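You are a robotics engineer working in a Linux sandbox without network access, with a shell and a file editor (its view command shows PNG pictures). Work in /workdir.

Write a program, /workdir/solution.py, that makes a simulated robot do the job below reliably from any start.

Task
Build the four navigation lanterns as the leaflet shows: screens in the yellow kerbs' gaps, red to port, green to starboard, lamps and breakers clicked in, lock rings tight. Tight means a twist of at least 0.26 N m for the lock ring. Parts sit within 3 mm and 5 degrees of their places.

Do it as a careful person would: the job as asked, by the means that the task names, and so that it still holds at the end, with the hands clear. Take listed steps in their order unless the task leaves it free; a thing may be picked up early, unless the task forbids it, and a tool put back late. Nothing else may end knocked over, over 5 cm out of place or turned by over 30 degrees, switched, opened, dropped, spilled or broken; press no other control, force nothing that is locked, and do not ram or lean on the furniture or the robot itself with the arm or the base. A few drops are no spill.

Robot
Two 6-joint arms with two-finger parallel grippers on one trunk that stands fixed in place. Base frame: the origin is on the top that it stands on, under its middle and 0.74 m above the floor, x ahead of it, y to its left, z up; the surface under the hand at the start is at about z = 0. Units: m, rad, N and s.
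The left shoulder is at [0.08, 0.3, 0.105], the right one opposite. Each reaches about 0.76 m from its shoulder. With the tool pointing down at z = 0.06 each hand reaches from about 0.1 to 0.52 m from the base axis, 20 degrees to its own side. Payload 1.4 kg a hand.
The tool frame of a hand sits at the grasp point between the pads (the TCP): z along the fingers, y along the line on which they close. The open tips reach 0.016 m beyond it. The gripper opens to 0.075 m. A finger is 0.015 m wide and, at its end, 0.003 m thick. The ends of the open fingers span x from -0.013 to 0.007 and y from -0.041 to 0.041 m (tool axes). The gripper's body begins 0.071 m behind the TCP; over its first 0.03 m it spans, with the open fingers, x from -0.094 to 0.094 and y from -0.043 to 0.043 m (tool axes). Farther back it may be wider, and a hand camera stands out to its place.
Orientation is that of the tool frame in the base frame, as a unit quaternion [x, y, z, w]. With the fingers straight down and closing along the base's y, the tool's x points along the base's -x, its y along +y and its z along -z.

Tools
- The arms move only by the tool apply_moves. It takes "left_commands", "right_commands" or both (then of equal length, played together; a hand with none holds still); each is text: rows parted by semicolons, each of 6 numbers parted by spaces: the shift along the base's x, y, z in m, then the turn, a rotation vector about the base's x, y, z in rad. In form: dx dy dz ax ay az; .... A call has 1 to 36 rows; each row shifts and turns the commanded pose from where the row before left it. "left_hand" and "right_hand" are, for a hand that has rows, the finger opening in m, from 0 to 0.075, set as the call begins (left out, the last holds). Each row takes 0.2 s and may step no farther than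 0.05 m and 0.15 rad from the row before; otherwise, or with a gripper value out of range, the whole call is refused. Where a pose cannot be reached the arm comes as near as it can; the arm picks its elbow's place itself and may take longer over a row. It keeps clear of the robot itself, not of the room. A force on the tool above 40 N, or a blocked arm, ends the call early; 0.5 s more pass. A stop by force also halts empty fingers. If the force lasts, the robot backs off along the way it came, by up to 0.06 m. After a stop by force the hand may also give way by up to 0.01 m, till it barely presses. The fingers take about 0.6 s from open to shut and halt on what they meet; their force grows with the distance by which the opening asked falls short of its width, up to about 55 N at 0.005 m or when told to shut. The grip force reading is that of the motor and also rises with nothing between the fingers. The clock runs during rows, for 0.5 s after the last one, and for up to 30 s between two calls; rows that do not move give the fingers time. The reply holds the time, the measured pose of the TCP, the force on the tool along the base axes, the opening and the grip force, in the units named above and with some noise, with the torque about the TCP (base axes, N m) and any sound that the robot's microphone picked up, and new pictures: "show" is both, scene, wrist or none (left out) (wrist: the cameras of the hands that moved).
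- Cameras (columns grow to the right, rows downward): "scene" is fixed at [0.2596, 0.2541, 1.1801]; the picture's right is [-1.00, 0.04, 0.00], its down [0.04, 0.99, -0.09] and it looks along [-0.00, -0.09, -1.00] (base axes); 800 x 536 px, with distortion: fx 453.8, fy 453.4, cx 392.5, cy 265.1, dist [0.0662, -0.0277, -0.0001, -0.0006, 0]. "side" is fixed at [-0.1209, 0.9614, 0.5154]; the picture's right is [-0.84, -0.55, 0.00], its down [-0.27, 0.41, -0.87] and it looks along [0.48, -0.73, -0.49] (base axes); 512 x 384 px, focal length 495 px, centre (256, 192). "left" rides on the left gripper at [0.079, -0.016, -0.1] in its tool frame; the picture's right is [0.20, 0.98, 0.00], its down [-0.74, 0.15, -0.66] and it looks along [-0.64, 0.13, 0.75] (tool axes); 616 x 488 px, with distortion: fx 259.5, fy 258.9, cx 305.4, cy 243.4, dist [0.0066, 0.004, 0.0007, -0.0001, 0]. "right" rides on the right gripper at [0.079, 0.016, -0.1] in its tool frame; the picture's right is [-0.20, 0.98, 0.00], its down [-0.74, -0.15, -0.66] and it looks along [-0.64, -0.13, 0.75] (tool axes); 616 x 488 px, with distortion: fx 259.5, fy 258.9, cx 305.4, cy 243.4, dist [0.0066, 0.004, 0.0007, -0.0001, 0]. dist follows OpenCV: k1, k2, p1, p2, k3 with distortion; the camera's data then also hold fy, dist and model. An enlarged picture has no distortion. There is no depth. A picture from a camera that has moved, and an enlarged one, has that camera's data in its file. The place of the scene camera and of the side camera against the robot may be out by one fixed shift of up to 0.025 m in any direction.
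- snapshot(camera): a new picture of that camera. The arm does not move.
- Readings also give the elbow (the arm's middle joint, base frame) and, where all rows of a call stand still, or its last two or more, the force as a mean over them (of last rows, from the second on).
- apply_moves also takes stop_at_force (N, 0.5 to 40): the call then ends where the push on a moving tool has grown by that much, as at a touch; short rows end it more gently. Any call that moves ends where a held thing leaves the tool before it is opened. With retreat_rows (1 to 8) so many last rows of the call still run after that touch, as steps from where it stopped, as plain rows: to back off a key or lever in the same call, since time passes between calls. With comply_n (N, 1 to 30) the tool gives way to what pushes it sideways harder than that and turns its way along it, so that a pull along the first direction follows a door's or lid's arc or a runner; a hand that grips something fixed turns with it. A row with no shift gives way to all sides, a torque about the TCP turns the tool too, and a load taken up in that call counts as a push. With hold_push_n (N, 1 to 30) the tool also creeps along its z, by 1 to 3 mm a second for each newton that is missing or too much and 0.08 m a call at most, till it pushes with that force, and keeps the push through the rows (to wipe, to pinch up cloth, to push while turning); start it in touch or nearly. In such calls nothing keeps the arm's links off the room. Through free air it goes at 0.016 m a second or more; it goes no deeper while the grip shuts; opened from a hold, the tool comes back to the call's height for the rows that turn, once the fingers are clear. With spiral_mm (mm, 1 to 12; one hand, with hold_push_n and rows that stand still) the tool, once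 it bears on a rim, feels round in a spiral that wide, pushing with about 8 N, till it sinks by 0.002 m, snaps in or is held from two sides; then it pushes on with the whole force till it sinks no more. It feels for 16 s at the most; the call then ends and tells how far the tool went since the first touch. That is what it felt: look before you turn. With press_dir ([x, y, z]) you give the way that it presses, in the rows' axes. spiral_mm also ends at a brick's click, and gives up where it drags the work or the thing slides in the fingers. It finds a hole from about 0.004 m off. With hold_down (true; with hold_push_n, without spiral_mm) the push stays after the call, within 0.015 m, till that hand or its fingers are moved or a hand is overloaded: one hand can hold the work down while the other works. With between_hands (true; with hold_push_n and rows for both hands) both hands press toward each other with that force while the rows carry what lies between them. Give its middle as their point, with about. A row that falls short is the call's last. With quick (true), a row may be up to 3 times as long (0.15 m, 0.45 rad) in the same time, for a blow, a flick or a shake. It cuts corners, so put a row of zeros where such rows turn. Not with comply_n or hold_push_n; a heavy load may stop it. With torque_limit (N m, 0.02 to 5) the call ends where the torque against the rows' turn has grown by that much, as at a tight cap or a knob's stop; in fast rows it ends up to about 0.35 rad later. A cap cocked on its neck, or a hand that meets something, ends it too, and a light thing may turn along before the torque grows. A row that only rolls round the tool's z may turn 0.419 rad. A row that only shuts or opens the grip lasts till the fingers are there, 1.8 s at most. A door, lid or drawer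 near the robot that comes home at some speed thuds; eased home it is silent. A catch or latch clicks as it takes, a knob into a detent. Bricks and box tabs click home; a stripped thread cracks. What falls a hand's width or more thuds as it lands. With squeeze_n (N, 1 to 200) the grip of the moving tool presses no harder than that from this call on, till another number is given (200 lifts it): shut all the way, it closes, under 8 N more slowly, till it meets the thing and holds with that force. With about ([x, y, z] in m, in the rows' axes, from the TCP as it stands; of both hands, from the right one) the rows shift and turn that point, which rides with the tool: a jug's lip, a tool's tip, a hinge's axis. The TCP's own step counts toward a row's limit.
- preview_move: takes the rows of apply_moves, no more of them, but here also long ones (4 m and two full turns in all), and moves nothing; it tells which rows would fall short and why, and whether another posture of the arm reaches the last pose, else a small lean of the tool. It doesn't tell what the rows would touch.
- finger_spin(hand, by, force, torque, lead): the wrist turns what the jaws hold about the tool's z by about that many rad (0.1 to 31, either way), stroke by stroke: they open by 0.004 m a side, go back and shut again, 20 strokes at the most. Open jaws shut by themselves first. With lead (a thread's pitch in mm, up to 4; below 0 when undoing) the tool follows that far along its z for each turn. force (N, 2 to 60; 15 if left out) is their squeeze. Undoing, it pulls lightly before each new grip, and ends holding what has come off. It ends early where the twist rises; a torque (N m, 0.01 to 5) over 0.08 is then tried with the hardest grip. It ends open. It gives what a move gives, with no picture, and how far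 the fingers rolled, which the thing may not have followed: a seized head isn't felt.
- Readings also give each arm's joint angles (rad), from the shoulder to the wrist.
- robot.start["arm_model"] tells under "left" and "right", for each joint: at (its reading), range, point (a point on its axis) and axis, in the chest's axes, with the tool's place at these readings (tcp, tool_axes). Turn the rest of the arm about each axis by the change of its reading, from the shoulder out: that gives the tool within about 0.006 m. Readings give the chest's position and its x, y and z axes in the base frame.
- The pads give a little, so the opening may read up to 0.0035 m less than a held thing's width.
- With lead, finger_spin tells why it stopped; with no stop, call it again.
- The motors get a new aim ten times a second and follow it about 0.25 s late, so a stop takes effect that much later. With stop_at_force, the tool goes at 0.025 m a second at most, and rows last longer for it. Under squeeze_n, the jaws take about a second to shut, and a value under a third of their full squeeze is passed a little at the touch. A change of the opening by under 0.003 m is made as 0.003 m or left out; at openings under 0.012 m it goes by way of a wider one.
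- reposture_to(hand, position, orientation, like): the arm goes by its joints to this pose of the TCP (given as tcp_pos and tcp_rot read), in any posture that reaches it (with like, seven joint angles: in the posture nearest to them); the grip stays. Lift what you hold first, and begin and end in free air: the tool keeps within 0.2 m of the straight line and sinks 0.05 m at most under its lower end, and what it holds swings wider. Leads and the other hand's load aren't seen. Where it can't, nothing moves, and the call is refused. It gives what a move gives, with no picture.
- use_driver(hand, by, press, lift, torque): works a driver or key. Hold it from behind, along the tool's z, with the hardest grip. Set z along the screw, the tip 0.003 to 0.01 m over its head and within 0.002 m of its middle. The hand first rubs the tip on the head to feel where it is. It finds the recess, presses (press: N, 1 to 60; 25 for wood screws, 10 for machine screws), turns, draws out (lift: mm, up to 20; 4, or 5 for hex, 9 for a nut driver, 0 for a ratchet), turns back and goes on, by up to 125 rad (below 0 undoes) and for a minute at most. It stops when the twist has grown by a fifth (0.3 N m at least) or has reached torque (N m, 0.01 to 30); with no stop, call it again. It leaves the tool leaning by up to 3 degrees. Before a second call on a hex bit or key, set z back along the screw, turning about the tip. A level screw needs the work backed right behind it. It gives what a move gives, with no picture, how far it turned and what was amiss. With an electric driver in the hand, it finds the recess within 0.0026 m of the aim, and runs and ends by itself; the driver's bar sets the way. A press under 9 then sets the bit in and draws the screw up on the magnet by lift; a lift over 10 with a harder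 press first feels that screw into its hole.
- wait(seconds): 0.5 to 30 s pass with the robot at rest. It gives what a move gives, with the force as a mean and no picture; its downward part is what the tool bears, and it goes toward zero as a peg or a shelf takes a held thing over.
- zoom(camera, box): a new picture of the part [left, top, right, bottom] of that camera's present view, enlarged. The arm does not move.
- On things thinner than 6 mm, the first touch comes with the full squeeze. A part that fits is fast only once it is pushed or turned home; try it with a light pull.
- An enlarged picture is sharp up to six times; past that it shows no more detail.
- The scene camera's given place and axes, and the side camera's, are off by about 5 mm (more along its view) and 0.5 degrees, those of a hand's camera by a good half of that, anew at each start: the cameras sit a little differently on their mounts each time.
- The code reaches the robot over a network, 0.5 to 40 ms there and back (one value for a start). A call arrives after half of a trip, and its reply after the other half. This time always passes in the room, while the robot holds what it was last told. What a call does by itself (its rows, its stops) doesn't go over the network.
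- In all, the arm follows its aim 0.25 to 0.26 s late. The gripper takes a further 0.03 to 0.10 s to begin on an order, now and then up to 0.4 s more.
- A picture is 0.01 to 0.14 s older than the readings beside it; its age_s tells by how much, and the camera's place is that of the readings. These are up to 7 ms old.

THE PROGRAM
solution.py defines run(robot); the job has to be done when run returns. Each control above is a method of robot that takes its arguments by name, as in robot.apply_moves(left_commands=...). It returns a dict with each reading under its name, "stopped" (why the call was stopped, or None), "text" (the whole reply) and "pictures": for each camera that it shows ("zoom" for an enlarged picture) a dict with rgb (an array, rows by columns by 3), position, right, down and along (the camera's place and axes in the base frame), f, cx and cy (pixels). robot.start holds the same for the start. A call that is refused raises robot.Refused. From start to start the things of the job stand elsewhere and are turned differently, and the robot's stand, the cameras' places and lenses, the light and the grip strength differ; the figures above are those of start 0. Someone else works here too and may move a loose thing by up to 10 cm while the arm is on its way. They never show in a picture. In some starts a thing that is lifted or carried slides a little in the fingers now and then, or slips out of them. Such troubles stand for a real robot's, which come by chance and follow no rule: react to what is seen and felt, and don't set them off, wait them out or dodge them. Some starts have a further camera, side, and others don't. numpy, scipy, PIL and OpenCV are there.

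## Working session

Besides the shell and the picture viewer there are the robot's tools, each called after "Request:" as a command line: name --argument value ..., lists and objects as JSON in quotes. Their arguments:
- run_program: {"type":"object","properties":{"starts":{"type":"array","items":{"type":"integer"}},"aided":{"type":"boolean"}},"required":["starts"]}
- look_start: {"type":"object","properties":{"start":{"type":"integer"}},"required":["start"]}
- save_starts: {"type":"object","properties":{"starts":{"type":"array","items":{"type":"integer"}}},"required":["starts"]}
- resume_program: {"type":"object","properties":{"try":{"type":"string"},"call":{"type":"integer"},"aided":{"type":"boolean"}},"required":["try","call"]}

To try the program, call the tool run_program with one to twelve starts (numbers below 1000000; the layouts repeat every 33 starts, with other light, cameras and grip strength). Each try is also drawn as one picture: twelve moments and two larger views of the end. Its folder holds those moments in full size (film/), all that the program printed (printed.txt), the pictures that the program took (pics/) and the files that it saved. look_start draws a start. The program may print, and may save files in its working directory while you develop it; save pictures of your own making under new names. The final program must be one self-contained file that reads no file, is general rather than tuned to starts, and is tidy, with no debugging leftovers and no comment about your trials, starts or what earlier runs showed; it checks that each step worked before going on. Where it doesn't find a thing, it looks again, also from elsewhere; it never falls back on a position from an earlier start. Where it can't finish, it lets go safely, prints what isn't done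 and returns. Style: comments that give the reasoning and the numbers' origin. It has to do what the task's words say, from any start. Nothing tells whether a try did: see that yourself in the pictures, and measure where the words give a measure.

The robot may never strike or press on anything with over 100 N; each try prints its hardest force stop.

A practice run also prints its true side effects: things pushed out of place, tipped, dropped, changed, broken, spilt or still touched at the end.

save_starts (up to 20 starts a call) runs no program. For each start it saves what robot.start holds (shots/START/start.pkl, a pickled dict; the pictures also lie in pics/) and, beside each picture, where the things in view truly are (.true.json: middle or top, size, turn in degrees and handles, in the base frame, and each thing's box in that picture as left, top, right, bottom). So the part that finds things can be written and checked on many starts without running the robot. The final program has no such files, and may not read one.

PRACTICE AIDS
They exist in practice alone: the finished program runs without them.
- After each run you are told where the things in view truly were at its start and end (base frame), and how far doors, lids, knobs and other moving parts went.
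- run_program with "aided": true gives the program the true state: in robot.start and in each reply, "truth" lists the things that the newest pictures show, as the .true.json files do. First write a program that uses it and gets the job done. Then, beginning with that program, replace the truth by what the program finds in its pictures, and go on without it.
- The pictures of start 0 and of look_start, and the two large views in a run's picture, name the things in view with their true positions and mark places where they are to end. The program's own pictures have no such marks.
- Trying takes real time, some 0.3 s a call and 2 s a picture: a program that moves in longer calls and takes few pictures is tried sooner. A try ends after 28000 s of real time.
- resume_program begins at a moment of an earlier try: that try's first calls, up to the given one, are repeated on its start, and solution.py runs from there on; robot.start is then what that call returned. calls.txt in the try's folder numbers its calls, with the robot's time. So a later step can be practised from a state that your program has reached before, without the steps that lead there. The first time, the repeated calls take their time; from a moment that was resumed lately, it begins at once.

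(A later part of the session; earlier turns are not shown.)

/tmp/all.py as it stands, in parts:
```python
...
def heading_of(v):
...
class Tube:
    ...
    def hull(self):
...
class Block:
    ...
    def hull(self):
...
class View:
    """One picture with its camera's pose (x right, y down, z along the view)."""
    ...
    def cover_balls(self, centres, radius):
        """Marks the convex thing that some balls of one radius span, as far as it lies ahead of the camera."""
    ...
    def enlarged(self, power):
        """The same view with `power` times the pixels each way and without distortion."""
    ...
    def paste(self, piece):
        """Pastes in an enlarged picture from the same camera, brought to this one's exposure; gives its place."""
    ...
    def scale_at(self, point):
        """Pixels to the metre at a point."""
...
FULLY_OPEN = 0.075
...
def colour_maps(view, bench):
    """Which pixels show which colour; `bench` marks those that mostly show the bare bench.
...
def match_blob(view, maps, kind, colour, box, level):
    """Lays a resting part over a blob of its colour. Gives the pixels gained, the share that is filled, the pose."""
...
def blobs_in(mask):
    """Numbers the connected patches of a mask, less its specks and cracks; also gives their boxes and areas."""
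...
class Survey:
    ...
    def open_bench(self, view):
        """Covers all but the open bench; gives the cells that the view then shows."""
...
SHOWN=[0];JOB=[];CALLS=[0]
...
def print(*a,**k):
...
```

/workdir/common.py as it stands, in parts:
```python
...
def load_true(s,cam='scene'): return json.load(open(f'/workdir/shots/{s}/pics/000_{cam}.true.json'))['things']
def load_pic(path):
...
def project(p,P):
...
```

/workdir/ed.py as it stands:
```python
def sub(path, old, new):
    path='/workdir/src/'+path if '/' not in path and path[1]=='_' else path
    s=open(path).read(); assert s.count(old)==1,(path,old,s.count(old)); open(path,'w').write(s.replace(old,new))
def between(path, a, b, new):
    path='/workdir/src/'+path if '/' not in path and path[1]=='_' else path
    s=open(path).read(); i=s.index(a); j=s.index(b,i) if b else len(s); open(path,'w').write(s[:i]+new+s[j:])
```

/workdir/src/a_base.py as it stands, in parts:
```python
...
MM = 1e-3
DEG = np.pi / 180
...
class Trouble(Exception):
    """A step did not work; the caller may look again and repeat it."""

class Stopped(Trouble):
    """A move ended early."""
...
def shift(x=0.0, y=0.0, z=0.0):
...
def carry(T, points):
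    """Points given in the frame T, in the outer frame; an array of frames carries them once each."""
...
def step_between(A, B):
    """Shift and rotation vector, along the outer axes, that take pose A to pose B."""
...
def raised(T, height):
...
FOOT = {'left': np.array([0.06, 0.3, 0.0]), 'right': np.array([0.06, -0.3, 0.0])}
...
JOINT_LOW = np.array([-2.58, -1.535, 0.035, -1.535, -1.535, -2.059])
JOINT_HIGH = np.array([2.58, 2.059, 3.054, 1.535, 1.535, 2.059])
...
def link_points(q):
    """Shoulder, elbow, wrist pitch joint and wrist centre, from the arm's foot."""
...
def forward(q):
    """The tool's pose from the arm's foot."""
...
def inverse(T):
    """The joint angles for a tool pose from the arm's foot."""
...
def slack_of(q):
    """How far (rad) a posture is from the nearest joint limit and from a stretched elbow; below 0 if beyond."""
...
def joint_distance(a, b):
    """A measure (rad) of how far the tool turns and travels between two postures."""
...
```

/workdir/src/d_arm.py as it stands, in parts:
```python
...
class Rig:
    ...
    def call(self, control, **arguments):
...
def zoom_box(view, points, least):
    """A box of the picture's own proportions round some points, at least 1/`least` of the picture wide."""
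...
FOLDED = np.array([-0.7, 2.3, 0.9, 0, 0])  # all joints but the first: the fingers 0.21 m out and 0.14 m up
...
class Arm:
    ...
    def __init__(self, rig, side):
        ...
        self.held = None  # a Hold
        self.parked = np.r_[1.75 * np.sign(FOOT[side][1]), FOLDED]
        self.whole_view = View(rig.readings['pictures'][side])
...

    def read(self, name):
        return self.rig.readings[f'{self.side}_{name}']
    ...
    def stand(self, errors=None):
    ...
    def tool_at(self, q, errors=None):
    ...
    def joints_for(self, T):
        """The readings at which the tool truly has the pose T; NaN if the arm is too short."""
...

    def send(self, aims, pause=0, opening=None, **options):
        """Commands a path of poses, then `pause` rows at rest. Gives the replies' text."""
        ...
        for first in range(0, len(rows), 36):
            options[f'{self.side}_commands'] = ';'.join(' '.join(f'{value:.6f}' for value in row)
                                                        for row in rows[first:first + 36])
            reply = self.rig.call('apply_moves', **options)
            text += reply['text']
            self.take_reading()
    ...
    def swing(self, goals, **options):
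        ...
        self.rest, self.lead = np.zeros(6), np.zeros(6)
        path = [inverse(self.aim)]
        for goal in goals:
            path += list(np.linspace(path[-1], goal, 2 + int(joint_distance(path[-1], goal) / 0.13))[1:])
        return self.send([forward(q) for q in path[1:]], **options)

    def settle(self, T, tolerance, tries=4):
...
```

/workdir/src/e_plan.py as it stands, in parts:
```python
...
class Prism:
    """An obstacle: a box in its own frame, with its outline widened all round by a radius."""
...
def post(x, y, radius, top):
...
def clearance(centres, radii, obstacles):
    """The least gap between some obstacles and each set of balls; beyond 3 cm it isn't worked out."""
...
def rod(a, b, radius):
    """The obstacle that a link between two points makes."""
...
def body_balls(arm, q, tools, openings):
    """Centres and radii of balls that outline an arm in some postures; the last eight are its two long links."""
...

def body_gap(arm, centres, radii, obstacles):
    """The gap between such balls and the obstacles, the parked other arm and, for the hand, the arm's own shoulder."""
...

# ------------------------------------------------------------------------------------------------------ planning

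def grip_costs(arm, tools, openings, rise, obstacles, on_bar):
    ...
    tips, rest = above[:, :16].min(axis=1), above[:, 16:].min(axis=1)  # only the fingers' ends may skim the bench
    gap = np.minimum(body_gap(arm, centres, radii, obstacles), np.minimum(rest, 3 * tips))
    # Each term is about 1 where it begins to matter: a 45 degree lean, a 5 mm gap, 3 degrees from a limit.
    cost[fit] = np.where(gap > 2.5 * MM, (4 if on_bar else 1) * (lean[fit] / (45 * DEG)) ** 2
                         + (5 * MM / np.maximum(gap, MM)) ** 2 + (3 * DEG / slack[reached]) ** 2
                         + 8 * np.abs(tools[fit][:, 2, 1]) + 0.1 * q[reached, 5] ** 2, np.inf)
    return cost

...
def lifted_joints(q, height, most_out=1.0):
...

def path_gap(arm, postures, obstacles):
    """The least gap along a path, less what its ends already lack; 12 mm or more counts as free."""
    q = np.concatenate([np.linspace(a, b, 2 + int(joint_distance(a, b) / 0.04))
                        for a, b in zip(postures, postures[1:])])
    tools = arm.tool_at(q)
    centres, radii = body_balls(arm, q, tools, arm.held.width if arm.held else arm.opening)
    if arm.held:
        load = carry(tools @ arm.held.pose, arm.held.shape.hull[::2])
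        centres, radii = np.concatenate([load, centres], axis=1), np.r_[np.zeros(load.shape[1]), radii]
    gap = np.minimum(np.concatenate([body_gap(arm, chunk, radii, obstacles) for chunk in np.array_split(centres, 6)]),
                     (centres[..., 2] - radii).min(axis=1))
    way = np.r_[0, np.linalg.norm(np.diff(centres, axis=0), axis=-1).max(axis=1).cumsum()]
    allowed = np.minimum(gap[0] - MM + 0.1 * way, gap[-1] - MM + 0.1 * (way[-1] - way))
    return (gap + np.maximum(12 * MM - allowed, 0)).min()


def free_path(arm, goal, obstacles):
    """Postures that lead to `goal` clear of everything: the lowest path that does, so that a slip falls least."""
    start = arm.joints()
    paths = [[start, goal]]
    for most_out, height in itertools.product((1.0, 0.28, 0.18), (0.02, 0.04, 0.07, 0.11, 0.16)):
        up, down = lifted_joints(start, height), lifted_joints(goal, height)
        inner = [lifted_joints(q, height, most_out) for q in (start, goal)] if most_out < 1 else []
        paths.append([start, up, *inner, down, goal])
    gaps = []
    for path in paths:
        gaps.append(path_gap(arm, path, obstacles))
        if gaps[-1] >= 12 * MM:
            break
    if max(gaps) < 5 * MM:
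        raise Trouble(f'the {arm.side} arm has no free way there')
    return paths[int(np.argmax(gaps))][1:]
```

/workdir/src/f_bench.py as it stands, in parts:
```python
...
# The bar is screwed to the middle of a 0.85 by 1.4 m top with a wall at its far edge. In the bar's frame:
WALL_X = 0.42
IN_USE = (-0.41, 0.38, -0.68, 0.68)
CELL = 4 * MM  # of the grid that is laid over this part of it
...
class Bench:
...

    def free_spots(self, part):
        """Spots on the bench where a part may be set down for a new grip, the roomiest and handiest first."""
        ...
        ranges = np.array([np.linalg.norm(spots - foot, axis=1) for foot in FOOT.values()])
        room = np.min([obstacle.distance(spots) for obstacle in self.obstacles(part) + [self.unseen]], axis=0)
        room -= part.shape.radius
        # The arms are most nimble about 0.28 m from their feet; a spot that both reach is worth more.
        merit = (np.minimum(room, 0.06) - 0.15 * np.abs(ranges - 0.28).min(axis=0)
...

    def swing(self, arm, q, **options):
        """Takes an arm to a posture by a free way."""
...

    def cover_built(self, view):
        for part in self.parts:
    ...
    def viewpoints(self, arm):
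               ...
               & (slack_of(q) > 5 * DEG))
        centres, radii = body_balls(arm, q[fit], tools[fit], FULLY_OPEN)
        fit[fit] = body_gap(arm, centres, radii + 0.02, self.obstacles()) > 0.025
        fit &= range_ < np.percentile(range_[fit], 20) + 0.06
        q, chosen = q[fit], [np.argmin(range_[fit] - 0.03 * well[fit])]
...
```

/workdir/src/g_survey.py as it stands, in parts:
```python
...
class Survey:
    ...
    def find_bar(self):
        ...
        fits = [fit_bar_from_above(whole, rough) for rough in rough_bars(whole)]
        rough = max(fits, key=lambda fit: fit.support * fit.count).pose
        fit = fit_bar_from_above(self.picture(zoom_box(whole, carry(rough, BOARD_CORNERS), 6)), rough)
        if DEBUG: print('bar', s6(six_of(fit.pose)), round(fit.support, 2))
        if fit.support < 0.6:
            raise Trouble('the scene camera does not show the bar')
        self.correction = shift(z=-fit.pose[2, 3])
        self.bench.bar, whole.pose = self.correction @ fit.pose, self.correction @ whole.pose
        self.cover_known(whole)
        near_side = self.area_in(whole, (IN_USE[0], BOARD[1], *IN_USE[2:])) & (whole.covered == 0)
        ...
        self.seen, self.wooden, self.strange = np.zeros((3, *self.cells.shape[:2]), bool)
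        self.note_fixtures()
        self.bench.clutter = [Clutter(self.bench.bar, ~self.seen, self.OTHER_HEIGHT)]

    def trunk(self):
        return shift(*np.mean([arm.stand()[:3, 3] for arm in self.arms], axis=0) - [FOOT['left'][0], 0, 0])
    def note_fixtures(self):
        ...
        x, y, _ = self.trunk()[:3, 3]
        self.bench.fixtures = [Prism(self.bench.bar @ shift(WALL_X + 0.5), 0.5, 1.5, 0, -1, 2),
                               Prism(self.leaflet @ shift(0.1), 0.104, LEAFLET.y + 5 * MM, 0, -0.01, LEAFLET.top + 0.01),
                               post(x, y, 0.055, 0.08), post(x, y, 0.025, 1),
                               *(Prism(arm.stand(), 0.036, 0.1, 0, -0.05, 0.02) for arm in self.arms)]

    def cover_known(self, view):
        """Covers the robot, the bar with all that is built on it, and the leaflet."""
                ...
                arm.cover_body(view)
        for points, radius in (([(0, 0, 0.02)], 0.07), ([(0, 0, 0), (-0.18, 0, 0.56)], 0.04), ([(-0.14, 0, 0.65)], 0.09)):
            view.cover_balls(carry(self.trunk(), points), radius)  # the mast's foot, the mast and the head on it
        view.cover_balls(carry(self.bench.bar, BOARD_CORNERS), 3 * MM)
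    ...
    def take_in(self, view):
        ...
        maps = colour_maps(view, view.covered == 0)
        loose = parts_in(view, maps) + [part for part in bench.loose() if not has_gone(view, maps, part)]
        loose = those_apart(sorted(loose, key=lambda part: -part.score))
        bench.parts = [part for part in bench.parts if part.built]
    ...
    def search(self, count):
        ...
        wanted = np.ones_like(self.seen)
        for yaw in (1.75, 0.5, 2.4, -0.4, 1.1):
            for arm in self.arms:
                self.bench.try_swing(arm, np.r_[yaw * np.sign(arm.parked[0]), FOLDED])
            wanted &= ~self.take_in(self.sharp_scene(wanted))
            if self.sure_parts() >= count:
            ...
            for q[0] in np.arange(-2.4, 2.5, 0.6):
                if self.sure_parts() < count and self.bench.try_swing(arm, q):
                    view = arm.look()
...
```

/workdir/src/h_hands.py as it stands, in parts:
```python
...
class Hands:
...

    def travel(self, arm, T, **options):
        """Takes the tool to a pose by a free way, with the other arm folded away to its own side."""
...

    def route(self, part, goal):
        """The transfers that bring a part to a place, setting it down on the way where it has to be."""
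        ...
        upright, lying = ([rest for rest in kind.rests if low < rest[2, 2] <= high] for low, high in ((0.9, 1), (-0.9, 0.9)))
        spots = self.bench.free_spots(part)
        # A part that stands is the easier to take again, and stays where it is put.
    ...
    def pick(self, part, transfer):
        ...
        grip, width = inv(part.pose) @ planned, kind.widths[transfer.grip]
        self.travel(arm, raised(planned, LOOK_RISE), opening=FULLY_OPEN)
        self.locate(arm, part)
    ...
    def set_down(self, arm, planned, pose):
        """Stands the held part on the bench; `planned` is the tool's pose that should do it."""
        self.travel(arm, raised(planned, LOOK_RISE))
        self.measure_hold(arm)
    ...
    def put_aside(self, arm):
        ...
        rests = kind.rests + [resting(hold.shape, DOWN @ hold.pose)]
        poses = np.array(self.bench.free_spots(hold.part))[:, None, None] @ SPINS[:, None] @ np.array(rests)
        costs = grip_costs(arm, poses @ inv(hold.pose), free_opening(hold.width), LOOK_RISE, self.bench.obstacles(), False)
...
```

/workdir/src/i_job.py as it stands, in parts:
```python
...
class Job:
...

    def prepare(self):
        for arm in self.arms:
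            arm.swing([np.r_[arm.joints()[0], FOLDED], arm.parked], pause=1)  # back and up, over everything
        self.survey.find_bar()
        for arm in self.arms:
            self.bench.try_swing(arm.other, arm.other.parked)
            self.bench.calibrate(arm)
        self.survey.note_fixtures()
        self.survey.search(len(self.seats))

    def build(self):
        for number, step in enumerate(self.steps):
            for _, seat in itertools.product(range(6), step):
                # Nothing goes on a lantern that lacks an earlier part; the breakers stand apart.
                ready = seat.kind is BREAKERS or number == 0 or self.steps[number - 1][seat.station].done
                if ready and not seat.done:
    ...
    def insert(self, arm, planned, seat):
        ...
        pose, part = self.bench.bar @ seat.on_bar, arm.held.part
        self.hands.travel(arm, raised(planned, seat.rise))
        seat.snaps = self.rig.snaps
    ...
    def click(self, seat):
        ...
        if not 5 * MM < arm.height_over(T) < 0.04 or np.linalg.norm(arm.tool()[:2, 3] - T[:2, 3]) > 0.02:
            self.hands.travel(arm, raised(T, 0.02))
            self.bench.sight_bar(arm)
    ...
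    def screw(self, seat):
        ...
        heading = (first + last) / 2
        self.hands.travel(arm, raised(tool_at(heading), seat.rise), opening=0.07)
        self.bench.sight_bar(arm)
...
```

```bash
cd /workdir && python - <<'E'
from ed import *
# ---- arm
sub('d_arm.py',"self.parked = np.r_[1.75 * np.sign(FOOT[side][1]), FOLDED]","""self.parked = self.folded(0.4)
        self.shunned = []  # tool poses that the robot refused, or at which a grip failed""")
sub('d_arm.py','''    def read(self, name):''','''    def folded(self, outward):
        return np.r_[outward * np.sign(FOOT[self.side][1]), FOLDED]

    def read(self, name):''')
sub('d_arm.py','''            options[f'{self.side}_commands'] = ';'.join(' '.join(f'{value:.6f}' for value in row)
                                                        for row in rows[first:first + 36])
            reply = self.rig.call('apply_moves', **options)
''','''            reply = self.rig.call('apply_moves', **self.commands(rows[first:first + 36]), **options)
''')
sub('d_arm.py','''    def send(self, aims,''','''    def commands(self, rows):
        return {f'{self.side}_commands': ';'.join(' '.join(f'{value:.6f}' for value in row) for row in rows)}

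    def may_swing(self, goals):
        """Whether the robot, which keeps clear of itself by its own rules, would go through these postures."""
        path = joint_path([inverse(self.aim), *goals], 0.06)
        poses = forward(path[np.linspace(0, len(path) - 1, min(len(path), 37)).round().astype(int)])
        rows = [step_between(A, B) for A, B in zip(poses, poses[1:])]
        try:
            return 'fall short' not in self.rig.robot.preview_move(**self.commands(rows))['text']
        except self.rig.robot.Refused:
            return False

    def send(self, aims,''')
sub('d_arm.py','''        path = [inverse(self.aim)]
        for goal in goals:
            path += list(np.linspace(path[-1], goal, 2 + int(joint_distance(path[-1], goal) / 0.13))[1:])
        return self.send([forward(q) for q in path[1:]], **options)
''','''        return self.send(forward(joint_path([inverse(self.aim), *goals], 0.13)[1:]), **options)
''')
s=open('src/a_base.py').read().rstrip('\n')
open('src/a_base.py','w').write(s+'''


def joint_path(postures, pace):
    """Postures about `pace` apart along straight lines through the given ones."""
    legs = [np.linspace(a, b, 2 + int(joint_distance(a, b) / pace))[1:] for a, b in zip(postures, postures[1:])]
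    return np.vstack([postures[0], *legs])

''')
# ---- plan
between('e_plan.py','def body_gap','# ------------------------------------------------------------------------------------------------------ planning','''MAST = np.array([(0, 0, 0), (-0.18, 0, 0.56)])  # it leans back from between the arms; sizes from pictures
ROBOT_MARGIN = 0.02  # the robot keeps about this far from itself, and refuses rows that would come closer


def trunk_of(arm):
    return shift(*(arm.stand()[:3, 3] + arm.other.stand()[:3, 3]) / 2 - [FOOT[arm.side][0], 0, 0])


def robot_stand(arm):
    """The mast with its foot, and the arms' foot plates."""
    trunk = trunk_of(arm)
    return [rod(*carry(trunk, MAST), 0.025), post(*trunk[:2, 3], 0.055, 0.08),
            *(Prism(one.stand(), 0.036, 0.1, 0, -0.05, 0.02) for one in (arm, arm.other))]


def robot_gap(arm, centres, radii):
    """The gap, less the robot's margin, from an arm's balls to the stand, the parked arm and its own shoulder."""
    other, radii = arm.other, radii + ROBOT_MARGIN
    joints = [other.stand()[:3, 3], *carry(other.stand(), link_points(other.parked)), other.tool_at(other.parked)[:3, 3]]
    gap = clearance(centres, radii, robot_stand(arm) + [rod(a, b, 0.045) for a, b in zip(joints, joints[1:])])
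    return np.minimum(gap, clearance(centres[:, :-8], radii[:-8], [post(*arm.stand()[:2, 3], 0.04, 0.14)]))


def posture_gaps(arm, q, obstacles):
    """How far an arm in some postures stays, with its load, from the bench, the obstacles and the robot."""
    tools = arm.tool_at(q)
    centres, radii = body_balls(arm, q, tools, arm.held.width if arm.held else arm.opening)
    if arm.held:
        load = carry(tools @ arm.held.pose, arm.held.shape.hull[::2])
        centres, radii = np.concatenate([load, centres], axis=1), np.r_[np.zeros(load.shape[1]), radii]
    gaps = [np.minimum(clearance(some, radii, obstacles), robot_gap(arm, some, radii))
            for some in np.array_split(centres, 6)]
    return np.minimum(np.concatenate(gaps), (centres[..., 2] - radii).min(axis=1)), centres


''')
sub('e_plan.py','''    gap = np.minimum(body_gap(arm, centres, radii, obstacles), np.minimum(rest, 3 * tips))
''','''    gap = np.minimum(clearance(centres, radii, obstacles), np.minimum(rest, 3 * tips))
    too_close = np.maximum(-robot_gap(arm, centres, radii), 0)
    failures = sum((np.linalg.norm(tools[fit][:, :3, 3] - T[:3, 3], axis=1) < 0.02)
                   & ((tools[fit][:, :3, :3] * T[:3, :3]).sum(axis=(1, 2)) > 1 + 2 * np.cos(22 * DEG)) for T in arm.shunned)
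''')
sub('e_plan.py','''    cost[fit] = np.where(gap > 2.5 * MM, (4 if on_bar else 1) * (lean[fit] / (45 * DEG)) ** 2
                         + (5 * MM / np.maximum(gap, MM)) ** 2 + (3 * DEG / slack[reached]) ** 2
                         + 8 * np.abs(tools[fit][:, 2, 1]) + 0.1 * q[reached, 5] ** 2, np.inf)
''','''    cost[fit] = np.where((gap > 2.5 * MM) & (too_close < ROBOT_MARGIN),
                         (4 if on_bar else 1) * (lean[fit] / (45 * DEG)) ** 2 + (5 * MM / np.maximum(gap, MM)) ** 2
                         + (3 * DEG / slack[reached]) ** 2 + (too_close / (5 * MM)) ** 2 + 20 * failures
                         + 8 * np.abs(tools[fit][:, 2, 1]) + 0.1 * q[reached, 5] ** 2, np.inf)
''')
between('e_plan.py','def path_gap','','''def path_gap(arm, postures, obstacles):
    """The least gap along a path, less what its ends already lack; 12 mm or more counts as free."""
    gap, centres = posture_gaps(arm, joint_path(postures, 0.04), obstacles)
    way = np.r_[0, np.linalg.norm(np.diff(centres, axis=0), axis=-1).max(axis=1).cumsum()]
    allowed = np.minimum(gap[0] - MM + 0.1 * way, gap[-1] - MM + 0.1 * (way[-1] - way))
    return (gap + np.maximum(12 * MM - allowed, 0)).min()


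def paths_to(arm, goal):
    """Ways to a posture, low ones first, so that a slip falls least; the last ones draw the hand well in."""
    start = arm.joints()
    yield [start, goal]
    for most_out, height in itertools.product((1.0, 0.28, 0.18), (0.02, 0.04, 0.07, 0.11, 0.16)):
        inner = [lifted_joints(q, height, most_out) for q in (start, goal)] if most_out < 1 else []
        yield [start, lifted_joints(start, height), *inner, lifted_joints(goal, height), goal]
    for height, lead in itertools.product((0.04, 0.1), (0, 1)):
        up, down = lifted_joints(start, height), lifted_joints(goal, height)
        yield [start, up, np.r_[up[0], down[1:]] if lead else np.r_[down[0], up[1:]], down, goal]
        yield [start, up, *[np.r_[q[0], FOLDED] for q in (up, down)][lead:], down, goal]


def free_path(arm, goal, obstacles, beyond=()):
    """Postures that lead to `goal` clear of everything. The robot also has to allow the postures `beyond` it."""
    tight = []
    for path in paths_to(arm, goal):
        gap = path_gap(arm, path, obstacles)
        if gap >= 12 * MM and arm.may_swing([*path[1:], *beyond]):
            return path[1:]
        if 5 * MM < gap < 12 * MM:
            tight.append((gap, path[1:]))
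    for _, path in sorted(tight, key=lambda one: -one[0]):
        if arm.may_swing([*path, *beyond]):
            return path
    raise NoWay(f'the {arm.side} arm has no free way there')

''')
sub('a_base.py','''class Stopped(Trouble):''','''class NoWay(Trouble):
    """A move was not begun."""


class Stopped(Trouble):''')
# ---- bench
sub('f_bench.py','WALL_X = 0.42\n','WALL_X, SIDE_Y = 0.42, 0.75  # other furniture may stand right beside the top\n')
sub('f_bench.py','''    def free_spots(self, part):''','''    def free_spots(self, part, arm):''')
sub('f_bench.py','''        room = np.min([obstacle.distance(spots) for obstacle in self.obstacles(part) + [self.unseen]], axis=0)
        room -= part.shape.radius
''','''        room = np.min([obstacle.distance(spots) for obstacle in self.obstacles(part) + [self.unseen]]
                      + [obstacle.distance(spots) - 0.04 for obstacle in robot_stand(arm)], axis=0) - part.shape.radius
''')
between('f_bench.py','    def swing(self','    def cover_built','''    def swing(self, arm, q, beyond=(), **options):
        """Takes an arm to a posture by a free way."""
        arm.swing(free_path(arm, q, self.obstacles(), beyond), pause=1, **options)

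    def try_swing(self, arm, q):
        try:
            if joint_distance(arm.joints(), q) > 0.1:
                self.swing(arm, q)
            return True
        except Trouble:
            return False

    def has_room(self, arm, q):
        return posture_gaps(arm, np.atleast_2d(q), self.obstacles())[0] > 0.015

''')
sub('f_bench.py','''        centres, radii = body_balls(arm, q[fit], tools[fit], FULLY_OPEN)
        fit[fit] = body_gap(arm, centres, radii + 0.02, self.obstacles()) > 0.025
''','''        centres, radii = body_balls(arm, q[fit], tools[fit], FULLY_OPEN)
        fit[fit] = np.minimum(clearance(centres, radii + 0.02, self.obstacles()), robot_gap(arm, centres, radii)) > 0.025
''')
# ---- survey
between('g_survey.py','    def trunk(self)','    def cover_known','')
sub('g_survey.py','''        self.note_fixtures()
''','''        self.bench.fixtures = [Prism(self.bench.bar @ shift(WALL_X + 0.5), 0.5, 1.5, 0, -1, 2),
                               *(Prism(self.bench.bar @ shift(y=side * (SIDE_Y + 0.5)), 1.5, 0.5, 0, -1, 2) for side in (-1, 1)),
                               Prism(self.leaflet @ shift(0.1), 0.104, LEAFLET.y + 5 * MM, 0, -0.01, LEAFLET.top + 0.01)]
''')
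sub('g_survey.py','''        for points, radius in (([(0, 0, 0.02)], 0.07), ([(0, 0, 0), (-0.18, 0, 0.56)], 0.04), ([(-0.14, 0, 0.65)], 0.09)):
            view.cover_balls(carry(self.trunk(), points), radius)''','''        for points, radius in (([(0, 0, 0.02)], 0.07), (MAST, 0.04), ([(-0.14, 0, 0.65)], 0.09)):
            view.cover_balls(carry(trunk_of(self.arms[0]), points), radius)''')
sub('g_survey.py','''        rough = max(fits, key=lambda fit: fit.support * fit.count).pose
        fit = fit_bar_from_above(self.picture(zoom_box(whole, carry(rough, BOARD_CORNERS), 6)), rough)
''','''        fits.sort(key=lambda fit: -fit.support * fit.count)
        # A fit that is one lantern off is almost as good in the whole view, but not in an enlarged one.
        fit = max((fit_bar_from_above(self.picture(zoom_box(whole, carry(fit.pose, BOARD_CORNERS), 6)), fit.pose)
                   for fit in fits[:2]), key=lambda fit: fit.support)
''')
sub('g_survey.py','''        if fit.support < 0.6:
            raise Trouble('the scene camera does not show the bar')
        self.correction = shift(z=-fit.pose[2, 3])
        self.bench.bar, whole.pose = self.correction @ fit.pose, self.correction @ whole.pose
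''','''        lower = shift(z=-fit.pose[2, 3])
        self.correction, self.bench.bar, whole.pose = (lower @ T for T in (self.correction, fit.pose, whole.pose))
        self.leaflet = None
''')
sub('g_survey.py','''        self.bench.clutter = [Clutter(self.bench.bar, ~self.seen, self.OTHER_HEIGHT)]
''','''        self.bench.clutter = [Clutter(self.bench.bar, ~self.seen, self.OTHER_HEIGHT)]
        return fit.support
''')
sub('g_survey.py','''        for yaw in (1.75, 0.5, 2.4, -0.4, 1.1):
            for arm in self.arms:
                self.bench.try_swing(arm, np.r_[yaw * np.sign(arm.parked[0]), FOLDED])
''','''        for turns in ((1.6, 0.9, 0.4), (0.3,), (2.3, -1.0), (-0.4,), (1.0, -0.7)):
            for arm in self.arms:
                any(self.bench.has_room(arm, q) and self.bench.try_swing(arm, q) for q in map(arm.folded, turns))
''')
sub('g_survey.py','''self.sure_parts() < count and self.bench.try_swing(arm, q)''','''self.sure_parts() < count and self.bench.has_room(arm, q) and self.bench.try_swing(arm, q)''')
sub('g_survey.py','''        loose = parts_in(view, maps) + [part for part in bench.loose() if not has_gone(view, maps, part)]
''','''        loose, known = parts_in(view, maps), bench.loose()
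        if view.camera == 'scene':
            known = [part for part in known if not has_gone(view, maps, part)]
        else:  # a hand's slanting view is the less sure, and only adds to what is known
            for part in loose:
                part.score = min(part.score, self.SURE + 0.01)
        loose += known
''')
# ---- hands
between('h_hands.py','    def travel','    def route','''    def travel(self, arm, T, rise, **options):
        """Takes the tool by a free way to a height over a pose, with the other arm folded away to its own side."""
        if not self.bench.try_swing(arm.other, arm.other.parked):
            raise Trouble(f'the {arm.other.side} arm is in the way')
        arm.rest = np.zeros(6)
        over, at = arm.joints_for(np.array([raised(T, rise), T]))
        try:
            if not slack_of(np.array([over, at])).min() > -1 * DEG:
                raise NoWay(f'the {arm.side} arm does not reach that far')
            self.bench.swing(arm, over, [np.clip(at, JOINT_LOW, JOINT_HIGH)], **options)
        except NoWay:
            arm.shunned.append(T)
            raise

''')
sub('h_hands.py','self.bench.free_spots(part)','self.bench.free_spots(part, self.arms[0])')
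sub('h_hands.py','self.bench.free_spots(hold.part)','self.bench.free_spots(hold.part, arm)')
sub('h_hands.py','self.travel(arm, raised(planned, LOOK_RISE), opening=FULLY_OPEN)','self.travel(arm, planned, LOOK_RISE, opening=FULLY_OPEN)')
sub('h_hands.py','self.travel(arm, raised(planned, LOOK_RISE))','self.travel(arm, planned, LOOK_RISE)')
sub('i_job.py','self.hands.travel(arm, raised(planned, seat.rise))','self.hands.travel(arm, planned, seat.rise)')
sub('i_job.py','self.hands.travel(arm, raised(T, 0.02))','self.hands.travel(arm, T, 0.02)')
sub('i_job.py','self.hands.travel(arm, raised(tool_at(heading), seat.rise), opening=0.07)','self.hands.travel(arm, tool_at(heading), seat.rise, opening=0.07)')
between('i_job.py','    def prepare','    def build','''    def prepare(self):
        for arm in self.arms:
            arm.swing([np.r_[arm.joints()[0], FOLDED], arm.parked], pause=1)  # back and up, over everything
        self.survey.find_bar()
        for arm in self.arms:  # as far aside as the room allows, now that it is known
            arm.parked = next((q for q in map(arm.folded, (1.0, 0.8, 0.6)) if self.bench.has_room(arm, q)), arm.parked)
            self.bench.try_swing(arm, arm.parked)
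        if self.survey.find_bar() < 0.6:
            raise Trouble('the scene camera does not show the bar')
        for arm in self.arms:
            self.bench.try_swing(arm.other, arm.other.parked)
            self.bench.calibrate(arm)
        self.survey.search(len(self.seats))

''')
E
cat > t20.py <<'E'
from t17 import *
def scenes(run):
    "yields (whole, tiles) for each survey"
    fs=sorted(glob.glob(run+'/pics/*.png'));out=[]
    for f in fs:
        if f.endswith('_scene.png'): out.append([f,[]])
        elif f.endswith('_zoom.png') and out and json.load(open(f[:-3]+'json'))['position'][2]>.8: out[-1][1].append(f)
    return [o for o in out if len(o[1])>2]
def rebuilt(job,st,whole,tiles,yaw):
    S=job.survey;S.correction=st['correction'];S.leaflet=st['leaflet'];S.cells=level_grid(job.bench.bar,*IN_USE,CELL)
    S.seen,S.wooden,S.strange=np.zeros((3,*S.cells.shape[:2]),bool)
    for a in job.arms: a.reading=forward(a.folded(yaw))
    def pic(f): v=View(load_pic(f));v.pose=S.correction@v.pose;return v
    w=pic(whole);power=int(np.clip(np.ceil(1200/w.scale_at(job.bench.bar[:3,3])),2,4));v=w.enlarged(power);sharp=np.zeros(v.covered.shape,bool)
    for t in tiles: sharp|=v.paste(pic(t))
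    v.covered[~sharp]=1;return v
if __name__=='__main__':
    os.makedirs('/tmp/o',exist_ok=True)
    for s in map(int,sys.argv[1:]):
        run=f'/workdir/runs/013_start{s}';job,st=setup(run,s);os.chdir('/tmp/o');dev.SHOWN[0]=s*10
        for (w,t),yaw in zip(scenes(run)[:2],(1.75,.5)):
            job.survey.take_in(rebuilt(job,st,w,t,yaw))
        P=job.bench.parts;print(s,'missing',[(c,k.name) for k,c,n in SORTS if sum((p.kind,p.colour)==(k,c) for p in P)<n])
E
python t20.py 15 23 18
```

```text
   survey #151 c0 scene 18 18 ['blue narrow screen 0.66']
   survey #152 c0 scene 19 19 ['white lamp 0.66', 'blue narrow screen 0.66']
15 missing [('grey', 'medium screen')]
   survey #231 c0 scene 16 16 []
   survey #232 c0 scene 18 19 ['black wide screen 0.53']
23 missing [('white', 'lamp')]
   survey #181 c0 scene 19 19 []
   survey #182 c0 scene 19 19 []
18 missing [('blue', 'narrow screen')]
```

```bash
cd /workdir && python montage.py /tmp/m.png 1 0.9 /tmp/o/fit231_survey.jpg /tmp/o/fit232_survey.jpg; python - <<'E'
from t20 import *
run='/workdir/runs/013_start15';job,st=setup(run,15)
w,t=scenes(run)[0];v=rebuilt(job,st,w,t,1.75);job.survey.open_bench(v);m=colour_maps(v,v.covered==0)
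from common import load_true
c=[t['centre'] for t in load_true(15) if 'medium' in t['name']][0];p=v.project(np.array(c)).astype(int);sl=np.s_[p[1]-60:p[1]+60,p[0]-60:p[0]+60]
ims=[v.rgb[sl][:,:,::-1]]+[np.dstack([m[k][sl]*255]*3).astype(np.uint8) for k in('grey','black','facing up','clear')]+[np.dstack([np.clip(m['light'][sl]*120+160,0,255)]*3).astype(np.uint8)]
cv2.imwrite('/tmp/a.png',cv2.resize(np.hstack(ims),None,fx=2.2,fy=2.2))
print(np.percentile(m['light'][sl][m['facing up'][sl]],[25,50,75,90]))
E
```

```text
[-0.4 -0.1 -0.0 -0.0]
```

View /tmp/m.png

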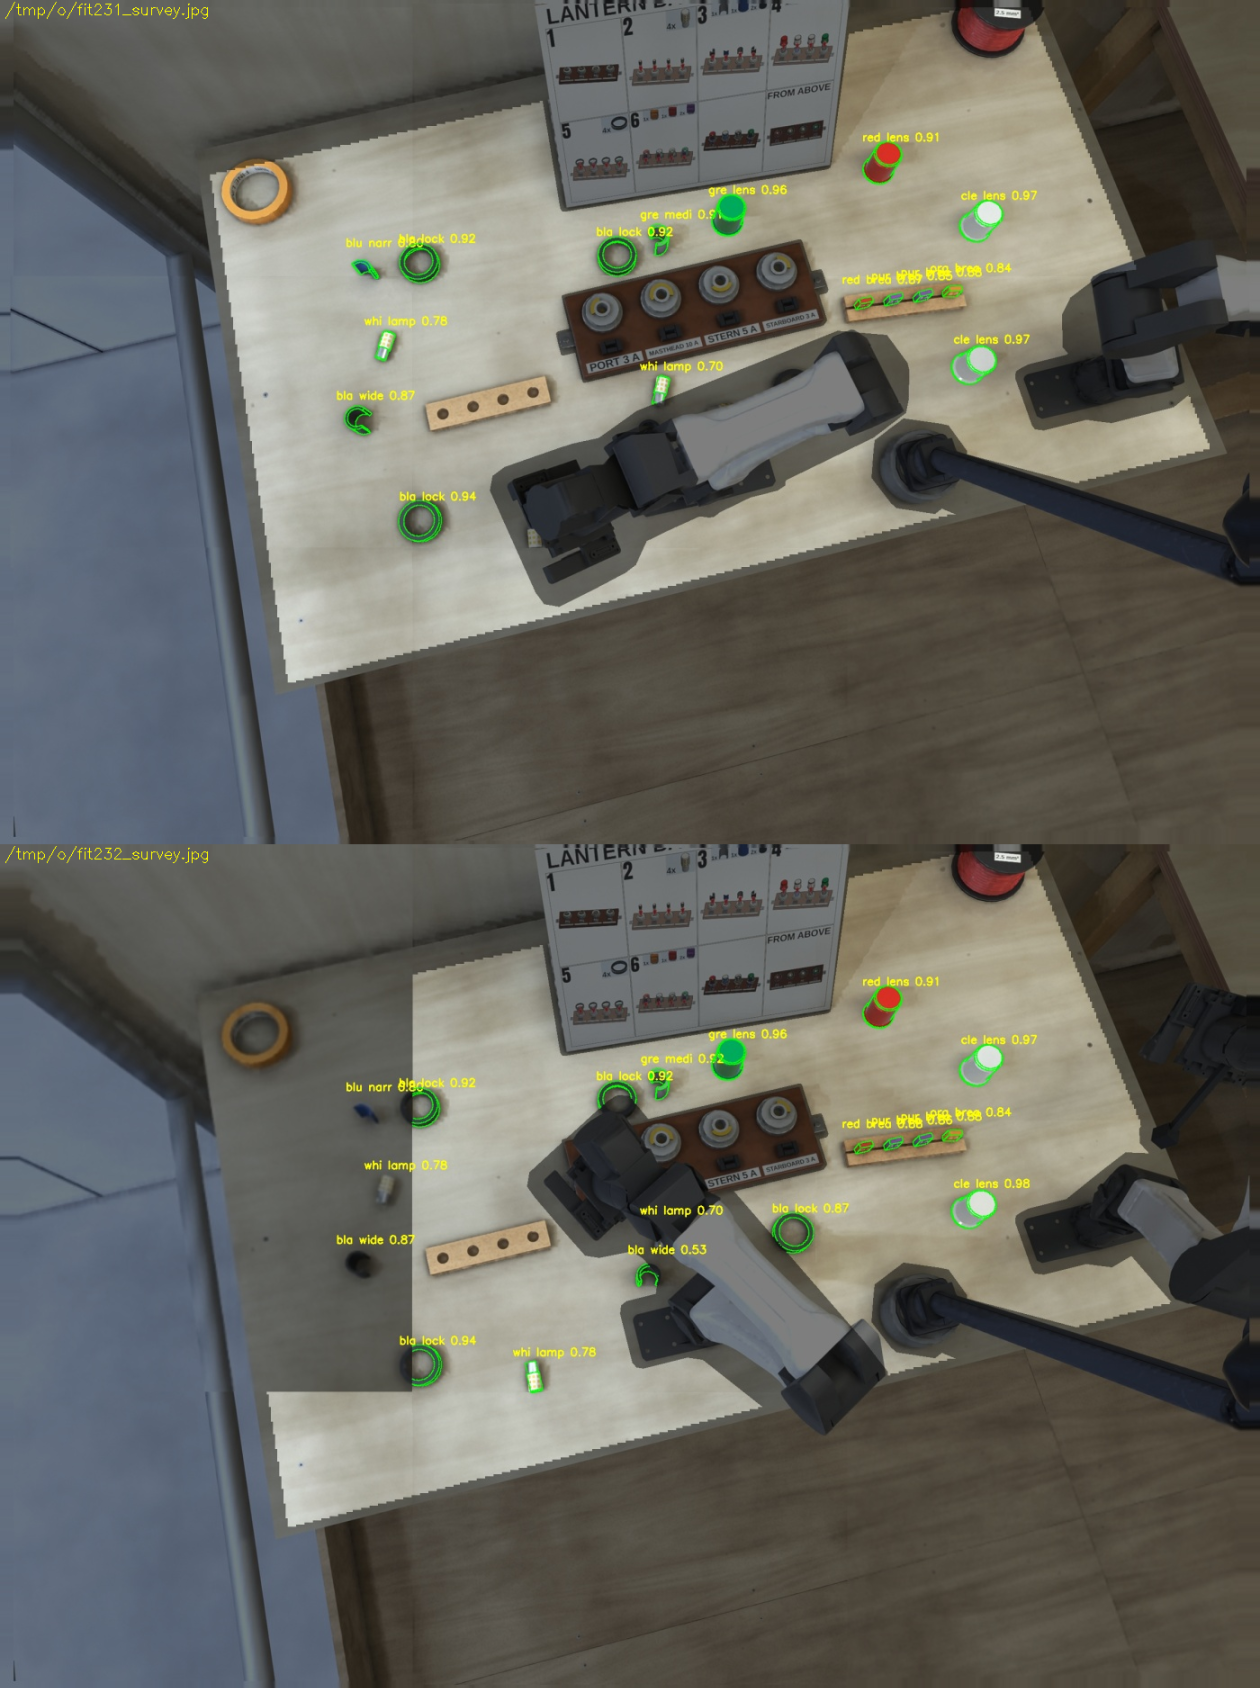

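View /tmp/a.png

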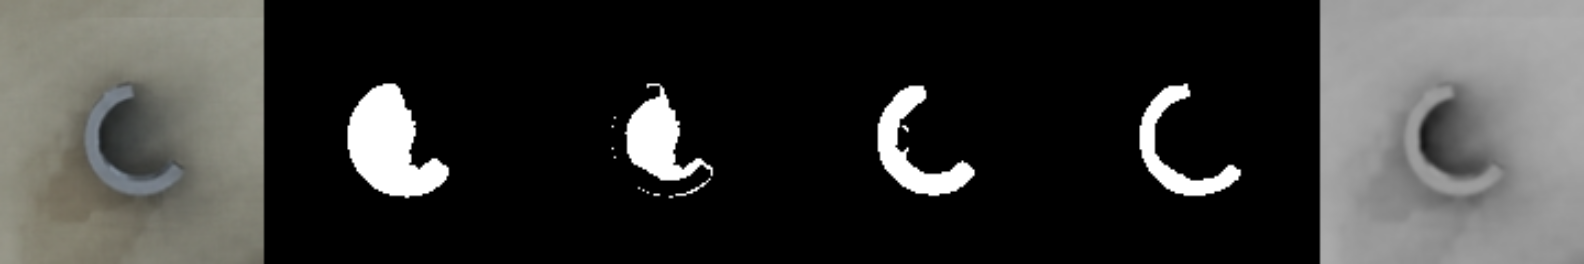

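```bash
cd /workdir && python - <<'E'
from t20 import *
run='/workdir/runs/013_start15';job,st=setup(run,15)
w,t=scenes(run)[0];v=rebuilt(job,st,w,t,1.75);job.survey.open_bench(v);m=colour_maps(v,v.covered==0)
from common import load_true
tr=[t for t in load_true(15) if 'medium' in t['name']][0];c=tr['centre'];p=v.project(np.array(c)).astype(int);print(tr)
for kind,col,_ in SORTS:
  for st_ in blobs_in(m[col]&(v.covered==0))[1][1:]:
    if np.linalg.norm(st_[:2]+st_[2:4]/2-p)<40 and st_[4]>60:
        g,s,T=match_blob(v,m,kind,col,st_[:4],0)
        if T is not None: print(kind.name,col,st_,round(g),round(s,2),T[2,2].round(2),round(heading_of(T[:3,0])/DEG))
E
ls runs/013_start23/*survey*; grep survey runs/013_start23/printed.txt
```

```text
{'name': 'medium light screen', 'centre': [0.531, -0.074, 0.018], 'size': [0.023, 0.034, 0.036], 'yaw': -44.0, 'tilt': 0, 'foot_top_z': [0.0, 0.036], 'box': [388, 358, 404, 375]}
medium screen grey [1166 1076   46   52 1409] 542 0.84 1.0 -45
runs/013_start23/fit018_survey.jpg
runs/013_start23/fit019_survey.jpg
runs/013_start23/fit020_survey.jpg
runs/013_start23/fit021_survey.jpg
runs/013_start23/fit022_survey.jpg
runs/013_start23/fit023_survey.jpg
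runs/013_start23/fit024_survey.jpg
runs/013_start23/fit025_survey.jpg
runs/013_start23/fit026_survey.jpg
runs/013_start23/fit027_survey.jpg
runs/013_start23/fit028_survey.jpg
runs/013_start23/fit029_survey.jpg
runs/013_start23/fit030_survey.jpg
runs/013_start23/fit031_survey.jpg
   survey #18 c59 scene 16 16 ['white lamp 0.67']
   survey #19 c68 scene 18 19 ['white lamp 0.67', 'black wide screen 0.52']
   survey #20 c77 scene 19 19 []
   survey #21 c86 scene 19 19 []
   survey #22 c95 scene 19 19 []
   survey #23 c99 left 19 19 []
   survey #24 c110 right 19 19 []
   survey #25 c112 right 19 19 []
   survey #26 c114 right 19 19 []
   survey #27 c116 right 19 19 []
   survey #28 c118 right 19 19 []
   survey #29 c120 right 19 19 []
   survey #30 c122 right 19 19 []
   survey #31 c124 right 19 19 []
```

```bash
cd /workdir && python - <<'E'
import cv2,numpy as np
ims=[cv2.imread(f'runs/013_start23/fit0{k}_survey.jpg')[200:800,300:1100] for k in(19,20,21,22)]
cv2.imwrite('/tmp/m.png',np.vstack([np.hstack(ims[:2]),np.hstack(ims[2:])]))
E
```

```text
(no output)
```

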